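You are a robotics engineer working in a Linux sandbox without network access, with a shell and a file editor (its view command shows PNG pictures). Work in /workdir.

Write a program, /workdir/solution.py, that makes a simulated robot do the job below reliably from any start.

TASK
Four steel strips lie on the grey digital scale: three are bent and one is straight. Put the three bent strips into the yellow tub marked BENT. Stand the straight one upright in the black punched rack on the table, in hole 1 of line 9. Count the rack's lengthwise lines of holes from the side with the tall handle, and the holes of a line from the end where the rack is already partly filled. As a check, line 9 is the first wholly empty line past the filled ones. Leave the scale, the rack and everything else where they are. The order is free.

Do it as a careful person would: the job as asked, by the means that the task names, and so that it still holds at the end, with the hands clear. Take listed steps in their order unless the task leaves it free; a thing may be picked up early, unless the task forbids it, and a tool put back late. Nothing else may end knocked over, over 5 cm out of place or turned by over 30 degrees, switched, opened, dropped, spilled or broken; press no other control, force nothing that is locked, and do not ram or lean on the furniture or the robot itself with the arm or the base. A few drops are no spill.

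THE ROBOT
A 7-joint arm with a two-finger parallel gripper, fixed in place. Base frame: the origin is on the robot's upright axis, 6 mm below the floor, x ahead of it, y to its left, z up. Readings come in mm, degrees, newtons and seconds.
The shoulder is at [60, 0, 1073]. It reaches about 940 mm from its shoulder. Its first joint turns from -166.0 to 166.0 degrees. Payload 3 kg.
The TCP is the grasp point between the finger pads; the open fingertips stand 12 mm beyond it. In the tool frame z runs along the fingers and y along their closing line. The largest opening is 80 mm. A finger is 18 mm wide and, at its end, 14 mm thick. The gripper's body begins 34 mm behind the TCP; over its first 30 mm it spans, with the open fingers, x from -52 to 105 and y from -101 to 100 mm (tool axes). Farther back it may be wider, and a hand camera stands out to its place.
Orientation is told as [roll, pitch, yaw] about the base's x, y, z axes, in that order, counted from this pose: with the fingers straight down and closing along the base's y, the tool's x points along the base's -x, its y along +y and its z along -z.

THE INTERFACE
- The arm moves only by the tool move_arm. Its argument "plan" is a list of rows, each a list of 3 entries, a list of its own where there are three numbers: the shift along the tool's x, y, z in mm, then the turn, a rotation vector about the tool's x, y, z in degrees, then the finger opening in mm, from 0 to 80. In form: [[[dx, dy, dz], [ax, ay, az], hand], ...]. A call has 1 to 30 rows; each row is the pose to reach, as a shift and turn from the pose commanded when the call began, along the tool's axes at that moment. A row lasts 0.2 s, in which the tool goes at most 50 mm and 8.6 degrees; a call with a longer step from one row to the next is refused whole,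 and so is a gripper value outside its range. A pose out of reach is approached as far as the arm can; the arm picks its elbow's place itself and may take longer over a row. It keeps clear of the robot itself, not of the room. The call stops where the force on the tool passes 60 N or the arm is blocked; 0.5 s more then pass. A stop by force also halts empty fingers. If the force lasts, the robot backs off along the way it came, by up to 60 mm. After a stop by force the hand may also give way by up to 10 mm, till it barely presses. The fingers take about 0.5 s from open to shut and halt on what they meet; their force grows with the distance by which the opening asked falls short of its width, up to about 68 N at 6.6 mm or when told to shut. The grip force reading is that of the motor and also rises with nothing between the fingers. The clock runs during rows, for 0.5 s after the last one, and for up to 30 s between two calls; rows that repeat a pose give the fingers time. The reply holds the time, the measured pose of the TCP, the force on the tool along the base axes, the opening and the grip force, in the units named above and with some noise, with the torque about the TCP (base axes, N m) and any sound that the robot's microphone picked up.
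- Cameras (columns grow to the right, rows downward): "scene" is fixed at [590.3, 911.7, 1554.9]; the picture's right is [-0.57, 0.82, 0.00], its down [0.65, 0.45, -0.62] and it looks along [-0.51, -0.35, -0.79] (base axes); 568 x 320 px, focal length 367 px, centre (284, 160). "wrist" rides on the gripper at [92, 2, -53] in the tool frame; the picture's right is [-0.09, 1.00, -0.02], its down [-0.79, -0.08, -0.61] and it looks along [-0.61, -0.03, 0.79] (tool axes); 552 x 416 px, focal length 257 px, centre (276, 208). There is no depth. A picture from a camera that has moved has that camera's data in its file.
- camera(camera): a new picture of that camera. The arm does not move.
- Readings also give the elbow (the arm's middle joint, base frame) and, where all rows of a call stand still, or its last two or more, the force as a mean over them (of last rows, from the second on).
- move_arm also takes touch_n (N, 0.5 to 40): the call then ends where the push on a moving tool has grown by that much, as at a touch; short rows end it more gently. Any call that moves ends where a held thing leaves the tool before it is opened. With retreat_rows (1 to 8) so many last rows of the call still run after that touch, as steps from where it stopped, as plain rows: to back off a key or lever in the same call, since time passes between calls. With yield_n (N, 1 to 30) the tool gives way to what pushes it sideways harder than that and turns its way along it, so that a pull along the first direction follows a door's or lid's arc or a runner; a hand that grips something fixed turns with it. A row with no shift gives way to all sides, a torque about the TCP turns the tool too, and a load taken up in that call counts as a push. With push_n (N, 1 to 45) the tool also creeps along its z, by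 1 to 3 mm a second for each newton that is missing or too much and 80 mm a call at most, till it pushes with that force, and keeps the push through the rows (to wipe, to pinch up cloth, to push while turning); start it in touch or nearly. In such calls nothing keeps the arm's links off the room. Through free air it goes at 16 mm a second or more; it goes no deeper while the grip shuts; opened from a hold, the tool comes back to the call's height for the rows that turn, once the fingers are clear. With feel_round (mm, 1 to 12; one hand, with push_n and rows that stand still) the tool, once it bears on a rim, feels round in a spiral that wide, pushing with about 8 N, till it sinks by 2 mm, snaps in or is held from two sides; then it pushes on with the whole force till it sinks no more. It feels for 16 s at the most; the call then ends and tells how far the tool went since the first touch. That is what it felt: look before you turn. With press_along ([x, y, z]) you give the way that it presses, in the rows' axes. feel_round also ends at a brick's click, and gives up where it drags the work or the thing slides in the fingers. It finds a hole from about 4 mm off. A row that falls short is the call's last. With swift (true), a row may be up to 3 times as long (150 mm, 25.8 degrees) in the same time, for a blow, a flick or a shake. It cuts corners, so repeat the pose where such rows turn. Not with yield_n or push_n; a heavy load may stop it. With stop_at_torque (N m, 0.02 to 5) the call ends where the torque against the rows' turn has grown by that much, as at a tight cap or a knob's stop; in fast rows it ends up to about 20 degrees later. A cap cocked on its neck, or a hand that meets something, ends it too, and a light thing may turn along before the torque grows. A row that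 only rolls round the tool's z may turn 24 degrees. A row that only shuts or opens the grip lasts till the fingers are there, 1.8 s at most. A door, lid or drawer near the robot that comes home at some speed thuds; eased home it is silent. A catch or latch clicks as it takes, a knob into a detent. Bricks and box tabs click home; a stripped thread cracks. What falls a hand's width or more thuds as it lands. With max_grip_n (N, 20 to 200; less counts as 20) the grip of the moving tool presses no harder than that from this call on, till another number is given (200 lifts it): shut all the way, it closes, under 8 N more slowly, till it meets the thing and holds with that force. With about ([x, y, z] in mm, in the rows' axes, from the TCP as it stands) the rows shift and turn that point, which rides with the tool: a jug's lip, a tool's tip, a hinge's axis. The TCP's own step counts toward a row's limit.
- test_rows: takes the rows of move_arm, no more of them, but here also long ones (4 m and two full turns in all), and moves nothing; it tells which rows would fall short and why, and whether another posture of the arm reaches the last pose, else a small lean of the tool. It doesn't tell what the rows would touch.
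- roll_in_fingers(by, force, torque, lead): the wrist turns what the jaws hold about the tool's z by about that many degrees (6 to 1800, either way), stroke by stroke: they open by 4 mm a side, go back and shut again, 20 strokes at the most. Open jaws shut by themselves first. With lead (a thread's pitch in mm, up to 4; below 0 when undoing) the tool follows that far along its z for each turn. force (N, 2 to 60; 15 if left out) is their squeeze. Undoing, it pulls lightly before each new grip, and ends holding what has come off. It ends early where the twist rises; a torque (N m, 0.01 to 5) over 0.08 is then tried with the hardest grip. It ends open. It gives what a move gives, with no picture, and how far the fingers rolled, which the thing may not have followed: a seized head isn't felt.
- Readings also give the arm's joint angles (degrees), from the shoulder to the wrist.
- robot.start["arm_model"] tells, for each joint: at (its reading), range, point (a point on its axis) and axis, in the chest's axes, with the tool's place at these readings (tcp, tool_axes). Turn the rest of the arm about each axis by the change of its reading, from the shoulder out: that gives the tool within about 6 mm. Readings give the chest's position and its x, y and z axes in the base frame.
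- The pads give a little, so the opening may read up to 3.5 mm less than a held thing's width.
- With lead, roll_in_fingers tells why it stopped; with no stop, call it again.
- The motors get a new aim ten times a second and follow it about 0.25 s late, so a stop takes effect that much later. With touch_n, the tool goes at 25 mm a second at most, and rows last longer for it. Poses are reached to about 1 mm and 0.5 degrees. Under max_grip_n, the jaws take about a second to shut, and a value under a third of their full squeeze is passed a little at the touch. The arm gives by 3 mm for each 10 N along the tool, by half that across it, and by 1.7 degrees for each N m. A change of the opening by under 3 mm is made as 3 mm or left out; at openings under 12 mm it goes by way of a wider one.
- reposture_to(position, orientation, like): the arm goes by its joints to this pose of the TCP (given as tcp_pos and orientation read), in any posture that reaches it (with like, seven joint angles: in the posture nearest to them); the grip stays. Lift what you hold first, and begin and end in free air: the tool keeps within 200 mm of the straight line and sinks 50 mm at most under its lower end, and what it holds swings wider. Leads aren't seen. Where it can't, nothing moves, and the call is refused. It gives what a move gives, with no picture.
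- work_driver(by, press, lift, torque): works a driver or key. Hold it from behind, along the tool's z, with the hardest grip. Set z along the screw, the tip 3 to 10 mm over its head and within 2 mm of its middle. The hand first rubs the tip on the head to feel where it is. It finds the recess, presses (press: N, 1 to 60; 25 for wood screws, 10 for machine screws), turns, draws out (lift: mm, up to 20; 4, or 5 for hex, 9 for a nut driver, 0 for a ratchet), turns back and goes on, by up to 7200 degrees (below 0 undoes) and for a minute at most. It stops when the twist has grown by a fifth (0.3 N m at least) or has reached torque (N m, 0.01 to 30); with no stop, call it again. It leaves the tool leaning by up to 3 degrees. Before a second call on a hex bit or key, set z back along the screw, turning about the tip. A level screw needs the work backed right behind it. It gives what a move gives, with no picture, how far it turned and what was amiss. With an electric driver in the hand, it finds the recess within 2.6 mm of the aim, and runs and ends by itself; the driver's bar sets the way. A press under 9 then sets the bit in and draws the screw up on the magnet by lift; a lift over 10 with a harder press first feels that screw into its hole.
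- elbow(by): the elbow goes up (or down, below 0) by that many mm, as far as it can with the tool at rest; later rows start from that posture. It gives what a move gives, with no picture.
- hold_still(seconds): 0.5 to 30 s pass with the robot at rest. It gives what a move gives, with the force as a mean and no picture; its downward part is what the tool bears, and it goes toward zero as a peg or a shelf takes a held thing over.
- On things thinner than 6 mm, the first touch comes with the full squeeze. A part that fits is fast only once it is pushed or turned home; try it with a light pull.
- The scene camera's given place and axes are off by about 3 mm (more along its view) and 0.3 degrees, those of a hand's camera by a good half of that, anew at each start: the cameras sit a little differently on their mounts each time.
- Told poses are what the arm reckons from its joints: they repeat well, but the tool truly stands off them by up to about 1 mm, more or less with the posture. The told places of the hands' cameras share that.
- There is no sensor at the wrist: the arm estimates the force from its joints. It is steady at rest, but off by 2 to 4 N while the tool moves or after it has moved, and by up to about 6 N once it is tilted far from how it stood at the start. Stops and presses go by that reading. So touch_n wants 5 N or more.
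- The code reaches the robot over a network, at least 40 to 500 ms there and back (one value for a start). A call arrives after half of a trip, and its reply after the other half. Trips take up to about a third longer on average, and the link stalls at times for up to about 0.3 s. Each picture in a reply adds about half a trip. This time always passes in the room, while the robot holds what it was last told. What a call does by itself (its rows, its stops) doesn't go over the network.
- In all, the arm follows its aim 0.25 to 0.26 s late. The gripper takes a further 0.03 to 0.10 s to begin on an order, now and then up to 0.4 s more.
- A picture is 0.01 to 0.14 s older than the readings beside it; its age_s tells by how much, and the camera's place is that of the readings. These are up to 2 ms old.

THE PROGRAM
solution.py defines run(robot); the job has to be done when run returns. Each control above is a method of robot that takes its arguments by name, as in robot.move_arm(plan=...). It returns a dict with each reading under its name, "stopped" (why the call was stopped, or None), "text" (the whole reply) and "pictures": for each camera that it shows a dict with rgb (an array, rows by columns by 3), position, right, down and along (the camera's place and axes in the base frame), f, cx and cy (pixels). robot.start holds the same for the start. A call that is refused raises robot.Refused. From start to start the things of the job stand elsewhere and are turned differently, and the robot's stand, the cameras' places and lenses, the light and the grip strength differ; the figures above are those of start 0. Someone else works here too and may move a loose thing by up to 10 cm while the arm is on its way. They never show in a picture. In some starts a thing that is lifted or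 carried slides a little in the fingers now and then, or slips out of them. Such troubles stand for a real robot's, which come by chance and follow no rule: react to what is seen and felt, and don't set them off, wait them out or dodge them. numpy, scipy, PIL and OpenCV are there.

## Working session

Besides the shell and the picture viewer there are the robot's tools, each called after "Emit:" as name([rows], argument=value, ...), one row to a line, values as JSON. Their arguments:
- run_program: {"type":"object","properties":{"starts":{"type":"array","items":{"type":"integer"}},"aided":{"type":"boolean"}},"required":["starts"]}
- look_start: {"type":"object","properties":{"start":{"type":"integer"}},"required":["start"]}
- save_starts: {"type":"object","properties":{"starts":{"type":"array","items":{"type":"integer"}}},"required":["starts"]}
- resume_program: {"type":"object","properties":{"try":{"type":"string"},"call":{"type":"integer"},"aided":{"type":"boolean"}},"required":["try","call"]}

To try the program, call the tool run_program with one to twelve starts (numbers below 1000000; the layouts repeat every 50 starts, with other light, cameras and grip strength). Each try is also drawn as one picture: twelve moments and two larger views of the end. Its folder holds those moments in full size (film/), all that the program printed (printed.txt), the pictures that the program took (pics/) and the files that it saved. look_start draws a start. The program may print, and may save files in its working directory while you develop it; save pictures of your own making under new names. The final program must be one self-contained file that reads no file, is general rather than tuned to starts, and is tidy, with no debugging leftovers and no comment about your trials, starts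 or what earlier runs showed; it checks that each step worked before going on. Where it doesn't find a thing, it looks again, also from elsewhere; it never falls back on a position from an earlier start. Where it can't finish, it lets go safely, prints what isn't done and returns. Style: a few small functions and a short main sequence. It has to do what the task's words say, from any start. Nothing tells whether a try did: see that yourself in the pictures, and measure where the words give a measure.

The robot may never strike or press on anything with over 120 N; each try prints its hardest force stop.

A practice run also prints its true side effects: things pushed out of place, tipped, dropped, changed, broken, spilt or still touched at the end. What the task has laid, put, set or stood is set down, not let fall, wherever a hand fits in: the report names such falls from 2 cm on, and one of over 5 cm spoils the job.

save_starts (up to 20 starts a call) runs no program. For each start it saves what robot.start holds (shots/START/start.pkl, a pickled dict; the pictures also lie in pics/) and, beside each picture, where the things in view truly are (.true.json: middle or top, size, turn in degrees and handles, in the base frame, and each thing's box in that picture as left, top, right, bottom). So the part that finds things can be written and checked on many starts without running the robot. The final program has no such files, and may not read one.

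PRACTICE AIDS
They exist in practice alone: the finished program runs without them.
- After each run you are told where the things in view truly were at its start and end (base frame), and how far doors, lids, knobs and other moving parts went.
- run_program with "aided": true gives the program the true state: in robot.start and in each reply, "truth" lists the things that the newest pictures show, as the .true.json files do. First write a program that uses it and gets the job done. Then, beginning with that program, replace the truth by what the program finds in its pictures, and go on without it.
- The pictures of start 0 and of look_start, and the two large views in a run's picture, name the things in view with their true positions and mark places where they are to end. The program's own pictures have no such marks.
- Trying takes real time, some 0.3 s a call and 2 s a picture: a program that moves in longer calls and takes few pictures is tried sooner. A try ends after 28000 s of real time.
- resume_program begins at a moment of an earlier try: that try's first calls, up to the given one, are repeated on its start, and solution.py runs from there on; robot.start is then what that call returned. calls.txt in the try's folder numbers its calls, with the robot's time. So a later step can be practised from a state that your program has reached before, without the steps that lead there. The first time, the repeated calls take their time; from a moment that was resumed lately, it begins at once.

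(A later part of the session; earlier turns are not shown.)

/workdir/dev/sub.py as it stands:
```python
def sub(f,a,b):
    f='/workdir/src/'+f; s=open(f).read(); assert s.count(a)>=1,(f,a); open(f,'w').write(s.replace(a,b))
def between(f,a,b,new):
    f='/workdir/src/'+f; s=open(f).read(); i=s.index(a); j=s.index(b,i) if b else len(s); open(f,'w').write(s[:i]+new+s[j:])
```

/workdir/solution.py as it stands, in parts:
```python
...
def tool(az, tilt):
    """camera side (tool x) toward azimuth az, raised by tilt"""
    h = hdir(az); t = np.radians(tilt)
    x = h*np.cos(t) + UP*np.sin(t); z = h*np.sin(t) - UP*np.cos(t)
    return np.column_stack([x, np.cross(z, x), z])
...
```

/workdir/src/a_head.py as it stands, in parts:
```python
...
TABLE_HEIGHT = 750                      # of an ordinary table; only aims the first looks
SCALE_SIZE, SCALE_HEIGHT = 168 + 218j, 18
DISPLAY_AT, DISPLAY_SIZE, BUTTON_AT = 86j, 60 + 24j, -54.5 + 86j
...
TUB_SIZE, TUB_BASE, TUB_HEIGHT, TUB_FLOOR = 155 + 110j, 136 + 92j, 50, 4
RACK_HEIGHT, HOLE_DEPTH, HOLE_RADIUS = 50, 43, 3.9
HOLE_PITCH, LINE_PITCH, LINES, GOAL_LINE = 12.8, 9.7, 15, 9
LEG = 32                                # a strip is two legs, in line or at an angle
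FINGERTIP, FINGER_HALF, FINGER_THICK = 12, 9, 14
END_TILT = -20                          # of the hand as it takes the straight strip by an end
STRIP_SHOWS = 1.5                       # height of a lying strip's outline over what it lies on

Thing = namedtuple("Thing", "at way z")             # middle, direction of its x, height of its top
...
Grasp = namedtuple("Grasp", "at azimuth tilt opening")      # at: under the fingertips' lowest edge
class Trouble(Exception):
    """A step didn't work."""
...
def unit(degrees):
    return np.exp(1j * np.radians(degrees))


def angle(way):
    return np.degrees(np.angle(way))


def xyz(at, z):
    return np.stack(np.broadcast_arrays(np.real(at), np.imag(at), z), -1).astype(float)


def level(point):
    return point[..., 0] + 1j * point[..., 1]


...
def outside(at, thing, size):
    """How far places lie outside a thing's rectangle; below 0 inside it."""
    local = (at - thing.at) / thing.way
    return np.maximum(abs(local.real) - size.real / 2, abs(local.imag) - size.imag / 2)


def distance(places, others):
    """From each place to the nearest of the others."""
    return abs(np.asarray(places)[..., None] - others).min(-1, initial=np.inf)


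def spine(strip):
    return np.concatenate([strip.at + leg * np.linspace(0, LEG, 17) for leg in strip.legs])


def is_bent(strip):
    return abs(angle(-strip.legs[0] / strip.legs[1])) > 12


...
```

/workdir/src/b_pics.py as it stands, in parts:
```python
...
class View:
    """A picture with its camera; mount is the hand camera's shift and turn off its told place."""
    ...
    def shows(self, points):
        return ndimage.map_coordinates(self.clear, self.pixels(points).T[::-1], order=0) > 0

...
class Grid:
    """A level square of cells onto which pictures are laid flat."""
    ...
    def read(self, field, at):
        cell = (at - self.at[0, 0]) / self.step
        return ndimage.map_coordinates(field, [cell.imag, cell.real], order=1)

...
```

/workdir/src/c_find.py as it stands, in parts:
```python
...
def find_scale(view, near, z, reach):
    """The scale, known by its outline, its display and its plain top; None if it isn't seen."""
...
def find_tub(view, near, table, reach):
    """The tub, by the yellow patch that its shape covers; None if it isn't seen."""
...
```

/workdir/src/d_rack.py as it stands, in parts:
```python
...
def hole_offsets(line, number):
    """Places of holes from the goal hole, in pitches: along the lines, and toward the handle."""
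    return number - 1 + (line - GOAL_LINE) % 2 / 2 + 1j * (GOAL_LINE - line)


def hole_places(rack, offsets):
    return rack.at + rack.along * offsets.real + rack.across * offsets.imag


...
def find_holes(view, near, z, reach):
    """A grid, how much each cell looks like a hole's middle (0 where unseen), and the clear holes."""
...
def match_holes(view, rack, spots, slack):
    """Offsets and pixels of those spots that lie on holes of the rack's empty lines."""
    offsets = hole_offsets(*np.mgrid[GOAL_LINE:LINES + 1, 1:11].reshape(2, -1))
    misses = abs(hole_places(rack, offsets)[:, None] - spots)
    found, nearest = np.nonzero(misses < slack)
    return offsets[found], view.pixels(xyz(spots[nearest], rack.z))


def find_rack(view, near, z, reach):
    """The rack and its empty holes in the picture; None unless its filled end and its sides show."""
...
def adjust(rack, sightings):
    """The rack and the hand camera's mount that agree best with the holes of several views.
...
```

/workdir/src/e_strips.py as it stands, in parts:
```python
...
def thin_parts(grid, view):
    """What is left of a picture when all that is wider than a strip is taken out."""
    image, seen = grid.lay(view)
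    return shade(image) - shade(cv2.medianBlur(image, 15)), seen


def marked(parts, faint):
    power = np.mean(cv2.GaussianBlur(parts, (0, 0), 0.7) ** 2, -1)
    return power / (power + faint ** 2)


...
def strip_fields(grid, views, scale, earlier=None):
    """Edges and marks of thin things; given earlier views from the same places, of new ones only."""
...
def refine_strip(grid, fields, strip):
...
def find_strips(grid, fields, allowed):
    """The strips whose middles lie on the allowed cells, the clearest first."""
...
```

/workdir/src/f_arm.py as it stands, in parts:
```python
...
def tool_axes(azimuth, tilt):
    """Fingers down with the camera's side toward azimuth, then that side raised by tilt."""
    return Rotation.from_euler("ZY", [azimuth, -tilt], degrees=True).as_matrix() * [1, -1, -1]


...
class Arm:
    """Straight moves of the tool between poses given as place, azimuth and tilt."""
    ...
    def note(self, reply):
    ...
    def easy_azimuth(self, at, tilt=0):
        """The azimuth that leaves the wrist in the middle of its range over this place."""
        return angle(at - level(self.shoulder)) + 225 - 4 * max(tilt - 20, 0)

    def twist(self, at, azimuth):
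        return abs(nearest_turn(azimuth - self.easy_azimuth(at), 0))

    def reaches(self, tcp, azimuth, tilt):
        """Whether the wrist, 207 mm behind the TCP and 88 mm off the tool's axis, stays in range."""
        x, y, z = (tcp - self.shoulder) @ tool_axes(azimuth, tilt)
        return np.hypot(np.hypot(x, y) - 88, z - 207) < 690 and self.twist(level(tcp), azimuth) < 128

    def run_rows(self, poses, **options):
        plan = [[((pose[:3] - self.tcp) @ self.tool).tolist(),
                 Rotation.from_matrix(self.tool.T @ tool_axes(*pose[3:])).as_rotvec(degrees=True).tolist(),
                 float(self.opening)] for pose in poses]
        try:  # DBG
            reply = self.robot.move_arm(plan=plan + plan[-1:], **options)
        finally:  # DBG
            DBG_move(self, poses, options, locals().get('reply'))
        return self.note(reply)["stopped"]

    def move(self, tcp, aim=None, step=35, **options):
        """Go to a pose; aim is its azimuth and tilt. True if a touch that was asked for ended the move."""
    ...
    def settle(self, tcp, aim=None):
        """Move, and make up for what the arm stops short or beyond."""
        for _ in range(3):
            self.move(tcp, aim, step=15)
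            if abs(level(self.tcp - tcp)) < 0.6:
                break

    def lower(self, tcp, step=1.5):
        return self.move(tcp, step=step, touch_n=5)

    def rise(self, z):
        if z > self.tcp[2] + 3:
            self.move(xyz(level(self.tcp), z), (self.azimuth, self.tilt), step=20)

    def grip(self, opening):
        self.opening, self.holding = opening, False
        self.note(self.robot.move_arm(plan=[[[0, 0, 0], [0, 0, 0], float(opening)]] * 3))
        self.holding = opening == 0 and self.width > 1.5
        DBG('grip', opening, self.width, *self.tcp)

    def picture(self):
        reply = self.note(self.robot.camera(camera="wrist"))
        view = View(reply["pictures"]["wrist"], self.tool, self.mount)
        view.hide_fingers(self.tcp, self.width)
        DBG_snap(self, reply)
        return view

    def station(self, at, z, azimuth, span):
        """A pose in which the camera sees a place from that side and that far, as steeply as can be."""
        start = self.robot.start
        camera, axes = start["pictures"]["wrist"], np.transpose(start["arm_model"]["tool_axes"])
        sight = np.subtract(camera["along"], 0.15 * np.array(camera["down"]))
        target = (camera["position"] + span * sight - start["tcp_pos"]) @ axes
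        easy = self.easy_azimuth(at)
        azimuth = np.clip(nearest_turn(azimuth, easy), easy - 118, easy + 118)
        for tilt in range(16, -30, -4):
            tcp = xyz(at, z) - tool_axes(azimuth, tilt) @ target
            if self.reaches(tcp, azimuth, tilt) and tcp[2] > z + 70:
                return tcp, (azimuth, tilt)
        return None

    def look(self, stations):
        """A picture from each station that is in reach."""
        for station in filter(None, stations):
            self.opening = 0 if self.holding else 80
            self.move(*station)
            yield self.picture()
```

```bash
cd /workdir && python3 - <<'EOF'
exec(open('/workdir/dev/sub.py').read())
between('f_arm.py','        try:  # DBG','        return self.note(reply)["stopped"]','''        reply = self.robot.move_arm(plan=plan + plan[-1:], **options)
        DBG_move(self, poses, options, reply)
''')
between('f_arm.py','    def look(self',None,'''    def look(self, station):
        self.opening = 0 if self.holding else 80
        self.move(*station)
        return self.picture()


''')
sub('f_arm.py','''        for tilt in range(16, -30, -4):
            tcp = xyz(at, z) - tool_axes(azimuth, tilt) @ target
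            if self.reaches(tcp, azimuth, tilt) and tcp[2] > z + 70:
                return tcp, (azimuth, tilt)
        return None
''','''        for short, tilt in product(range(0, 500, 20), range(16, -17, -4)):
            tcp = xyz(at - short * unit(angle(at)), z) - tool_axes(azimuth, tilt) @ target
            if self.reaches(tcp, azimuth, tilt) and tcp[2] > z + 70:
                return tcp, (azimuth, tilt)
        raise Trouble("a place to look at is out of reach")
''')
sub('a_head.py','''RACK_HEIGHT, HOLE_DEPTH, HOLE_RADIUS = 50, 43, 3.9
''','''RACK_HEIGHT, HOLE_DEPTH, HOLE_RADIUS = 50, 43, 3.9
RACK_PARTS = ((282 + 12j, 606 + 162j, 0), (150 + 42j, 310 + 66j, 22), (283 + 90j, 440 + 12j, 200))
''')
EOF
cat > src/g_bench.py <<'EOF'
# ---------------------------------------------------------------- what stands where

class Bench:
    """The places of the scale, the tub and the rack, kept up to date by looking."""

    def __init__(self, arm):
        self.arm, self.scale, self.tub, self.rack = arm, None, None, None
        self.sightings = []             # of the rack's holes, since it last moved
        self.untouched = []             # stations, with their views before any strip was taken
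        self.grasps = []                # where the fingers have come down so far
        self.in_tub, self.in_rack = 0, False

    @property
    def table(self):
        return self.scale.z - SCALE_HEIGHT

    def solids(self):
        """What stands on the table, as boxes: the scale, its button, the tub, the parts of the rack."""
        scale, rack = self.scale, self.rack
        along, across = unit(angle(rack.along)), unit(angle(rack.across))
        button = Thing(scale.at + scale.way * BUTTON_AT, scale.way, scale.z + 5)
        return [(scale, SCALE_SIZE), (button, 18 + 18j), (self.tub, TUB_SIZE)] + [
            (Thing(rack.at + along * at.real + across * at.imag, along, rack.z + top), size)
            for at, size, top in RACK_PARTS]

    def look(self, at, z, side, span):
        station = self.arm.station(at, z, self.arm.easy_azimuth(at) + side, span)
        view = self.arm.look(station)
        if not self.grasps:
            self.untouched.append((station, view))
        return view

    def look_round_scale(self, first, z, span):
        """Views of the table all round the scale, beginning on one of its sides."""
        for turn, side in ((0, -75), (0, 10), (40, -45), (-40, -45), (90, -45), (-90, -45), (180, -45)):
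            at = self.scale.at + self.scale.way * first * unit(turn)
            yield self.look(at, z, side, span), at

    def locate_scale(self):
        """Look where the scene picture shows the scale, then along the whole front of the table."""
        scene = View(self.arm.robot.start["pictures"]["scene"])
        along = scene.picture["along"]
        middle = level(scene.eye + along * (TABLE_HEIGHT - scene.eye[2]) / along[2])
        z = self.scale.z if self.scale else TABLE_HEIGHT + SCALE_HEIGHT
        rough = self.scale or find_scale(scene, middle, z, 500)
        for at in ([rough.at] if rough else []) + list(600 * unit(angle(middle) + np.array([0, -25, 25, -50, 50]))):
            scale = find_scale(self.look(at, z, -75, 340), at, z, 340)
            if scale:
                self.scale = scale._replace(z=z) if self.rack else scale
                DBG('scale at', scale.at.real, scale.at.imag, angle(scale.way), scale.z)
                return
        raise Trouble("the scale isn't found")

    def locate_tub(self):
        for view, at in self.look_round_scale(160j, self.table, 330):
            tub = find_tub(view, at, self.table, 280)
            if tub:
                self.tub = tub
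                DBG('tub at', tub.at.real, tub.at.imag, angle(tub.way), tub.z)
                return
        raise Trouble("the tub isn't found")

    def tub_stayed(self):
        """Check from above the tub that it is where it was; if it isn't, find it again."""
        before, self.tub = self.tub, find_tub(self.arm.picture(), self.tub.at, self.table, 200)
        if not self.tub:
            self.tub = before
            self.arm.rise(before.z + 60)
            self.locate_tub()
        return abs(self.tub.at - before.at) < 8 and abs((self.tub.way / before.way).imag) < 0.15

    def sight_rack(self, view, near, z):
        found = find_rack(view, near, z, 200)
        if found:
            rack, sighting = found
            moved = self.rack is None or abs(rack.at - self.rack.at) > 8
            self.sightings = [sighting] if moved else self.sightings + [sighting]
            self.rack, self.arm.mount[:] = adjust(rack, self.sightings)
            DBG('rack at', self.rack.at.real, self.rack.at.imag, angle(self.rack.along), self.rack.z)
        return found

    def locate_rack(self):
        """Find the rack, and from its holes, seen from several sides, how the hand camera really sits."""
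        z = self.table + RACK_HEIGHT
        if not any(self.sight_rack(view, at, z) for view, at in self.look_round_scale(175 - 20j, z, 240)):
            raise Trouble("the rack isn't found")
        for side in (-115, -35, 45, 5, -75):
            at = hole_places(self.rack, -2j)
            self.sight_rack(self.look(at, self.rack.z, side, 175), at, self.rack.z)
            if len(self.sightings) >= 4:
                return
        raise Trouble("the views of the rack don't agree")

    def survey(self):
        """Locate whatever isn't known yet, or no longer."""
        if not self.scale:
            self.locate_scale()
        if len(self.sightings) < 4:
            self.locate_rack()
            self.scale = self.scale._replace(z=self.rack.z - RACK_HEIGHT + SCALE_HEIGHT)
        if not self.tub:
            self.locate_tub()

    def strips_on_scale(self):
        sides = np.array([-120, -75, -30]) + 8 * (len(self.grasps) % 3)
        views = [self.look(self.scale.at, self.scale.z, side, 235) for side in sides]
        scale = find_scale(views[-1], self.scale.at, self.scale.z, 260)
        if not scale or abs(scale.at - self.scale.at) > 12:
            before = self.scale
            self.locate_scale()
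            if abs(self.scale.at - before.at) > 12:
                raise Trouble("the scale has been moved")
        self.scale = (scale or self.scale)._replace(z=self.scale.z)
        grid = Grid(self.scale.at, self.scale.z + STRIP_SHOWS, 165, 1)
        return find_strips(grid, strip_fields(grid, views, self.scale), outside(grid.at, self.scale, SCALE_SIZE) < -2)

    def look_again(self, at, z):
        """New views from the three earlier stations that are best for a place, and their earlier views."""
        def remoteness(pair):
            return np.linalg.norm(pair[1].eye - xyz(at, z + 100)) - 500 * pair[1].shows(ring).mean()

        ring = xyz(at + 60 * unit(np.arange(0, 360, 30)), z)
        stations, earlier = zip(*sorted(self.untouched, key=remoteness)[:3])
        return [self.arm.look(station) for station in stations], earlier

    def strays(self, toward):
        """Strips that have come to lie off the scale, on the way toward a place."""
        near = self.scale.at + 0.65 * (toward - self.scale.at)
        views, earlier = self.look_again(near, self.table)
        scale, _, tub, rack = (outside(Grid(near, 0, 180, 1).at, *solid) for solid in self.solids()[:4])
        strips = []
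        for z, allowed in ((self.table, (scale > 0) & (tub > -8) & (rack > 0)), (self.rack.z, rack < 0),
                           (self.table + TUB_FLOOR, tub < -12), (self.table + 10, abs(scale - 15) < 15)):
            grid = Grid(near, z + STRIP_SHOWS, 180, 1)
            strips += find_strips(grid, strip_fields(grid, views, self.scale, earlier), allowed)
        return strips

    def new_in_goal_hole(self):
        """Whether, of the rack's holes, it is the goal hole over which something new stands."""
        views, earlier = self.look_again(self.rack.at, self.rack.z)
        holes = hole_places(self.rack, hole_offsets(*np.mgrid[GOAL_LINE - 1:GOAL_LINE + 3, 1:4].reshape(2, -1)))
        changes = np.zeros((len(views), len(holes)))
        for height, k in product((6, 12, 18), range(len(views))):
            grid = Grid(self.rack.at, self.rack.z + height, 60, 1)
            change = marked(thin_parts(grid, views[k])[0] - thin_parts(grid, earlier[k])[0], 0.15)
            changes[k] += grid.read(cv2.blur(change, (5, 5)), holes) / 3
        change = np.sqrt(changes).mean(0) ** 2
        DBG('hole change', *change)
        return change.max() > 0.15 and abs(holes[change.argmax()] - self.rack.at) < 1


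EOF
cat > src/h_plan.py <<'EOF'
# ---------------------------------------------------------------- choosing a grasp

def hand_points(opening):
    """Points on the underside of the fingers, the body, its plug box and the camera, in tool axes."""
    gap = opening / 2
    faces = ((-9, 9, gap, gap + 14, 12), (-10, 10, gap, gap + 19, -4), (-11, 11, gap, gap + 28, -18),
             (-26, 26, 0, 102, -34), (-60, 0, 0, 20, -42), (0, 112, 0, 40, -42))
    return np.array([(x, side * y, z) for x0, x1, y0, y1, z in faces for side in (-1, 1)
                     for x in np.linspace(x0, x1, 6) for y in np.linspace(y0, y1, 6)])


def grasp_tcp(grasp, z):
    """The TCP at which the lowest edge of the fingertips is at height z."""
    edge = [-FINGER_HALF * np.sign(grasp.tilt), 0, FINGERTIP]
    return xyz(grasp.at, z) - tool_axes(grasp.azimuth, grasp.tilt) @ edge


def room_for(bench, grasp, strip, others):
    """The least room in mm that a grasp leaves to its strip, to other strips and to the solids."""
    tcp = grasp_tcp(grasp, strip.z)
    if not bench.arm.reaches(tcp, grasp.azimuth, grasp.tilt):
        return -99
    own, foreign = ((points - grasp.at) / unit(grasp.azimuth) for points in (spine(strip), others))
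    footprint = complex(2 * FINGER_HALF, grasp.opening + 2 * FINGER_THICK)
    hand = tcp + hand_points(grasp.opening) @ tool_axes(grasp.azimuth, grasp.tilt).T
    return min(grasp.opening / 2 - 2.5 - abs(own.imag[abs(own.real) < FINGER_HALF + 1]).max(),
               outside(foreign, Thing(0, 1, 0), footprint).min(initial=99) - 2.5,
               *(np.maximum(outside(level(hand), thing, size), hand[:, 2] - thing.z).min() - 2
                 for thing, size in bench.solids() if thing.z > strip.z + 1))


def best_grasp(bench, strip, strips, costed):
    """The best of some (cost, grasp) pairs, and the room that it leaves."""
    others = np.ravel([spine(other) for other in strips if abs(other.at - strip.at) > 8 and other.score > CLEAR])
    rooms = [room_for(bench, grasp, strip, others) for _, grasp in costed]
    k = np.argmax([min(room, 4.5) - cost - (distance(grasp.at, bench.grasps) < 2)
                   for room, (cost, grasp) in zip(rooms, costed)])
    DBG('grasp', rooms[k], costed[k][0], costed[k][1].at.real, costed[k][1].at.imag, *costed[k][1][1:])
    return costed[k][1], rooms[k]


def middle_grasps(strip):
    """Grasps across a strip, the cheaper the nearer to its middle and to upright they are."""
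    holds = [(0, unit(angle(strip.legs[0] - strip.legs[1])))] + list(product((10, 18, 26), strip.legs))
    knee = strip.at + 2 * sum(strip.legs)
    return [(out / 12 + abs(aside) / 20 + abs(skew) / 25 + abs(tilt) / 20 + (20 - opening) / 30,
             Grasp((strip.at + out * way if out else knee) + 1j * aside * way,
                   angle(way) + back + skew, tilt, opening))
            for (out, way), aside, back, skew, tilt, opening
            in product(holds, (0, -2, 2), (0, 180), (0, -15, 15), (0, 18, 35, -18), (20, 15))]


def end_grasps(strip):
    """Grasps in which a straight strip stands out of the fingers far enough to reach the rack's floor."""
    return [(abs(aside) / 20 + (20 - opening) / 30,
             Grasp(strip.at + leg * complex(LEG - END_SPARE, aside), angle(leg), END_TILT, opening))
            for leg, aside, opening in product(strip.legs, (0, -2, 2), (20, 15))]


EOF
cat > src/i_job.py <<'EOF'
# ---------------------------------------------------------------- the steps

def next_strip(bench, bent):
    """The strip of this kind to take next, and the strips round it; None when all are in the tub."""
    def tries(strip):
        return np.sum(distance(np.array(bench.grasps), spine(strip)) < 6)

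    def wanted(strips, least):
        return [s for s in strips if is_bent(s) == bent and s.score > least and tries(s) < 4
                and outside(s.at, bench.tub, TUB_SIZE) > -10]

    strips = bench.strips_on_scale()
    choice = wanted(strips, CLEAR)
    if not choice:
        strays = bench.strays(bench.tub.at if bent else bench.rack.at)
        landed = [s for s in strays if is_bent(s) and s.score > CLEAR and outside(s.at, bench.tub, TUB_SIZE) < -10]
        if bent and len(landed) >= BENT_STRIPS:
            return None, strips
        choice = wanted(strays, CLEAR) or wanted(strips, 0.25)
    if not choice:
        raise Trouble(f"no {'bent' if bent else 'straight'} strip is found")
    return max(choice, key=lambda s: s.score - 0.2 * tries(s)), strips


def pick(bench, strip, grasp, deepest):
    """Come down on a strip till the fingertips touch what it lies on, or reach deepest, and grip it."""
    arm, again = bench.arm, distance(grasp.at, bench.grasps) < 8
    bench.grasps.append(grasp.at)
    arm.opening = grasp.opening
    arm.move(grasp_tcp(grasp, max(strip.z + 55, bench.table + 85)), (grasp.azimuth, grasp.tilt))
    grid = Grid(strip.at, strip.z + STRIP_SHOWS, 50, 1)
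    seen = refine_strip(grid, strip_fields(grid, [arm.picture()], bench.scale), strip)
    DBG('hover', seen.score, abs(seen.at - strip.at))
    if seen.score < 0.2 and not again:
        raise Trouble("the strip isn't seen where it lay")
    arm.settle(grasp_tcp(grasp, max(strip.z + 8, bench.scale.z + 8)))
    arm.lower(grasp_tcp(grasp, deepest))
    DBG('touch', arm.tcp[2] - grasp_tcp(grasp, strip.z)[2])
    arm.grip(0)
    if not arm.holding:
        raise Trouble("the fingers shut on nothing")
    if abs(strip.z - bench.scale.z) < 0.1 and grasp.tilt == 0 and abs(arm.tcp[2] - FINGERTIP - strip.z) < 4:
        bench.scale = bench.scale._replace(z=arm.tcp[2] - FINGERTIP)


def let_go(bench):
    arm = bench.arm
    arm.grip(max(arm.width + 8, 14))
    arm.rise(bench.table + 115)


def lay_on_scale(bench, tilt):
    """Lay the held strip, which is level at this tilt, in the middle of the scale."""
    arm, scale = bench.arm, bench.scale
    place = Grasp(scale.at, arm.easy_azimuth(scale.at) - 80, tilt, 0)
    arm.rise(bench.table + (135 if arm.tilt > 40 else 85))
    arm.move(xyz(scale.at, arm.tcp[2]), step=25)
    arm.move(arm.tcp, (place.azimuth, tilt))
    arm.lower(grasp_tcp(place, scale.z + 2), step=4)
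    let_go(bench)


def lay_in_tub(bench):
    """Carry the held strip low over the rim and lay it across the tub's floor, beside the others."""
    arm, scale = bench.arm, bench.scale
    over_rim = bench.table + TUB_HEIGHT + FINGERTIP + 4 + abs(arm.tilt)
    heading = unit(angle(bench.tub.at - scale.at))
    arm.rise(over_rim + 8)
    arm.move(xyz(scale.at + 70 * heading, over_rim + 8), (angle(-heading), 0), step=25)
    arm.move(xyz(bench.tub.at, over_rim), step=25)
    bench.tub_stayed()

    tub = bench.tub
    spot = tub.at + 24 * (bench.in_tub - 1) * tub.way * np.sign((tub.way / heading).imag)
    azimuth = min((angle(tub.way) + turn for turn in (90, -90)), key=lambda a: arm.twist(spot, a))
    arm.move(xyz(spot, over_rim), (azimuth, 0), step=25)
    low = bench.table + TUB_FLOOR + FINGERTIP + 7
    arm.lower(xyz(spot, low), step=4)
    if arm.tcp[2] > low + 20:
        raise Trouble("the hand doesn't get down into the tub")
    let_go(bench)
    if not bench.tub_stayed():
        raise Trouble("the tub has been moved")


def tub_bent_strip(bench):
    strip, strips = next_strip(bench, bent=True)
    if strip is None:
        bench.in_tub = BENT_STRIPS
        return
    pick(bench, strip, best_grasp(bench, strip, strips, middle_grasps(strip))[0], bench.table - 4)
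    lay_in_tub(bench)
    bench.in_tub += 1


def pick_by_end(bench):
    """Take the straight strip by one end; gives the gripped point of it in tool axes."""
    arm = bench.arm
    strip, strips = next_strip(bench, bent=False)
    grasp, room = best_grasp(bench, strip, strips, end_grasps(strip))
    if room < 3 or abs(strip.z - bench.scale.z) > 1:
        grasp = best_grasp(bench, strip, strips, middle_grasps(strip))[0]
        pick(bench, strip, grasp, bench.table - 4)
        lay_on_scale(bench, grasp.tilt)
        raise Trouble("the straight strip had to be laid where its end can be reached")
    pick(bench, strip, grasp, strip.z - 3.5)
    gripped = xyz(strip.at + (FREE_LENGTH - LEG) * unit(grasp.azimuth), strip.z + 1)
    return (gripped - arm.tcp) @ arm.tool * [1, 0, 1]


def carry_upright(bench, aim):
    """Turn the held strip upright over the scale, and stop short of the rack to see it afresh."""
    arm, scale, rack = bench.arm, bench.scale, bench.rack
    arm.rise(scale.z + 60)
    arm.move(xyz(scale.at, scale.z + 70), (arm.easy_azimuth(scale.at) - 125, 0), step=25)
    arm.move(xyz(scale.at, rack.z + 72), aim)
    arm.move(xyz(hole_places(rack, -6 - 3j), rack.z + 78), step=25)
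    bench.sight_rack(arm.picture(), rack.at, rack.z)
    if len(bench.sightings) < 4:
        raise Trouble("the rack has been moved")


def feel_into_hole(bench, gripped, azimuth):
    """Lower the upright strip into the goal hole; where it bears on the plate, try beside that."""
    def pose(depth, lean=0, aside=0):
        aim = azimuth, 90 + END_TILT + lean
        above = xyz(bench.rack.at + 1j * aside * unit(azimuth), bench.rack.z + FREE_LENGTH - depth)
        return above - tool_axes(*aim) @ gripped, aim

    arm = bench.arm
    arm.move(*pose(-14), step=25)
    view = arm.picture()
    offsets, pixels = match_holes(view, bench.rack, find_holes(view, bench.rack.at, bench.rack.z, 140)[2], 3)
    if len(offsets) < 15:
        bench.sightings = []
        raise Trouble("the rack isn't where it was")
    bench.rack = adjust(bench.rack, bench.sightings + [(view, offsets, pixels)])[0]
    DBG('rack at', bench.rack.at.real, bench.rack.at.imag, angle(bench.rack.along), bench.rack.z, len(offsets), *gripped)

    depth = -6
    for lean, aside in FEELS:
        arm.settle(*pose(min(depth, 0) - 4, lean, aside))
        arm.lower(pose(8, lean, aside)[0])
        if arm.tcp[2] < pose(5, lean, aside)[0][2]:
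            arm.lower(pose(HOLE_DEPTH + 2, lean, aside)[0], step=2)
        depth = pose(0, lean, aside)[0][2] - arm.tcp[2]
        DBG('depth', lean, aside, depth)
        if depth > HOLE_DEPTH - 10:
            return
        arm.move(*pose(min(depth, 0) - 4, lean, aside), step=8)
    raise Trouble("the strip doesn't go into the hole")


def rack_straight_strip(bench):
    arm = bench.arm
    gripped = pick_by_end(bench)
    azimuth = angle(bench.rack.along + 0.92 * bench.rack.across)
    carry_upright(bench, (azimuth, 90 + END_TILT))
    feel_into_hole(bench, gripped, azimuth)
    arm.grip(14)
    arm.move(arm.tcp + xyz(-20 * unit(azimuth), 8), step=8)
    leave_rack(bench)
    bench.in_rack = bench.new_in_goal_hole()
    if not bench.in_rack:
        raise Trouble("the strip isn't seen standing in its hole")


def leave_rack(bench):
    """Bring the level hand back over the scale and point it down again."""
    arm, scale = bench.arm, bench.scale
    arm.rise(bench.rack.z + 80)
    arm.move(xyz(scale.at, scale.z + 130))
    arm.move(xyz(scale.at, scale.z + 130), (arm.easy_azimuth(scale.at) - 125, 0))


def get_clear(bench):
    """After a step that failed: put down what is held, and raise the hand."""
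    arm = bench.arm
    if arm.holding:
        lay_on_scale(bench, END_TILT if abs(arm.tilt) > 10 else 0)
    elif bench.scale:
        if arm.opening == 0:
            arm.grip(14)
        arm.rise(bench.table + 130)
        if arm.tilt > 40:
            leave_rack(bench)


def persist(bench, step, done):
    """Repeat a step till its part of the job is done, starting afresh after each failure."""
    failures, stuck = 0, False
    while stuck and failures < 12 or not done() and failures < 9:
        try:
            if stuck:
                get_clear(bench)
            else:
                bench.survey()
                step(bench)
            stuck = False
        except (Trouble, bench.arm.robot.Refused) as trouble:
            print(f"Starting a step afresh: {trouble}.")
            failures, stuck = failures + 1, True


def run(robot):
    bench = Bench(Arm(robot))
    persist(bench, tub_bent_strip, lambda: bench.in_tub >= BENT_STRIPS)
    persist(bench, rack_straight_strip, lambda: bench.in_rack)
    if bench.in_tub < BENT_STRIPS:
        print(f"Not done: only {bench.in_tub} of the {BENT_STRIPS} bent strips are known to be in the tub.")
    if not bench.in_rack:
        print("Not done: the straight strip isn't known to stand in hole 1 of line 9.")
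    DBG_end(bench)
EOF
python3 - <<'EOF'
exec(open('/workdir/dev/sub.py').read())
sub('a_head.py','''STRIP_SHOWS = 1.5 ''','''END_SPARE, FREE_LENGTH = 2, 59          # of that strip: behind the fingers, and from the grip to its tip
BENT_STRIPS = 3
CLEAR = 0.33                            # the score from which on a strip is plainly one
FEELS = ((0, 0), (-3, 0), (3, 0), (0, 1.8), (0, -1.8), (-6, 0), (-3, 1.8), (-3, -1.8), (6, 0), (-9, 0))
STRIP_SHOWS = 1.5 ''')
EOF
cat > dev/dbg.py <<'EOF'
import pickle as _pk, time as _tm
_LOG = open('log.txt', 'w'); _N = [0]; _T0 = _tm.time(); _SHORT = []
def _w(*a): print(*a, file=_LOG, flush=True)
_print = print
def print(*a, **k):
    if 'file' not in k: _w('!!', *a)
    _print(*a, **k)
def DBG(*a):
    a = [x if isinstance(x, str) else round(float(x), 2) for x in a]; _w('  ', *a)
    if a[0] in ('depth', 'touch'): _SHORT.append(' '.join(map(str, a)))
def DBG_move(arm, poses, options, r):
    _w('go', np.round(poses[-1], 1).tolist(), len(poses), 'T' * bool(options), 'err', np.round(r['tcp_pos'] - poses[-1][:3], 1).tolist(), 'F', r['wrist_force'], 'w', r['gripper_width'], 'q', np.round(r['joint angles']).astype(int).tolist(), 't', r['clock'], (r['stopped'] or '')[:60])
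def DBG_snap(arm, r):
    p = dict(r['pictures']['wrist']); p.update(tcp=arm.tcp.copy(), R=arm.tool.copy(), truth=r.get('truth'), width=arm.width, mount=arm.mount.copy())
    _pk.dump(p, open(f'{_N[0]:02d}_v.pkl', 'wb')); _w('snap', _N[0], round(_tm.time() - _T0)); _N[0] += 1
    for q in p['truth'] or []:
        if q['name'] in ('bent strip', 'fallen strip') and np.linalg.norm(q['centre'] - arm.tcp) < 50: _w('   truth', q['name'], q['centre'], 'tool', ((q['centre'] - arm.tcp) @ arm.tool).round(1), q['yaw'], q['tilt'])
def DBG_end(bench):
    print('end', bench.in_tub, bench.in_rack, np.round(bench.rack.at, 1), round(bench.rack.z, 1), '|'.join(_SHORT), round(_tm.time() - _T0))
EOF
cat > dev/build.py <<'EOF'
import glob,sys
src=''.join(open(f).read() for f in sorted(glob.glob('/workdir/src/*.py')))
if 'final' in sys.argv: src=''.join(l for l in src.splitlines(True) if 'DBG' not in l)
else: src+='\n\n'+open('/workdir/dev/dbg.py').read()
compile(src,'solution.py','exec'); open('/workdir/solution.py','w').write(src); print(len(src.splitlines()),'lines')
EOF
python3 dev/build.py; python3 -m pyflakes solution.py 2>&1 | head
```

```text
992 lines
python3.13: No module named pyflakes
```

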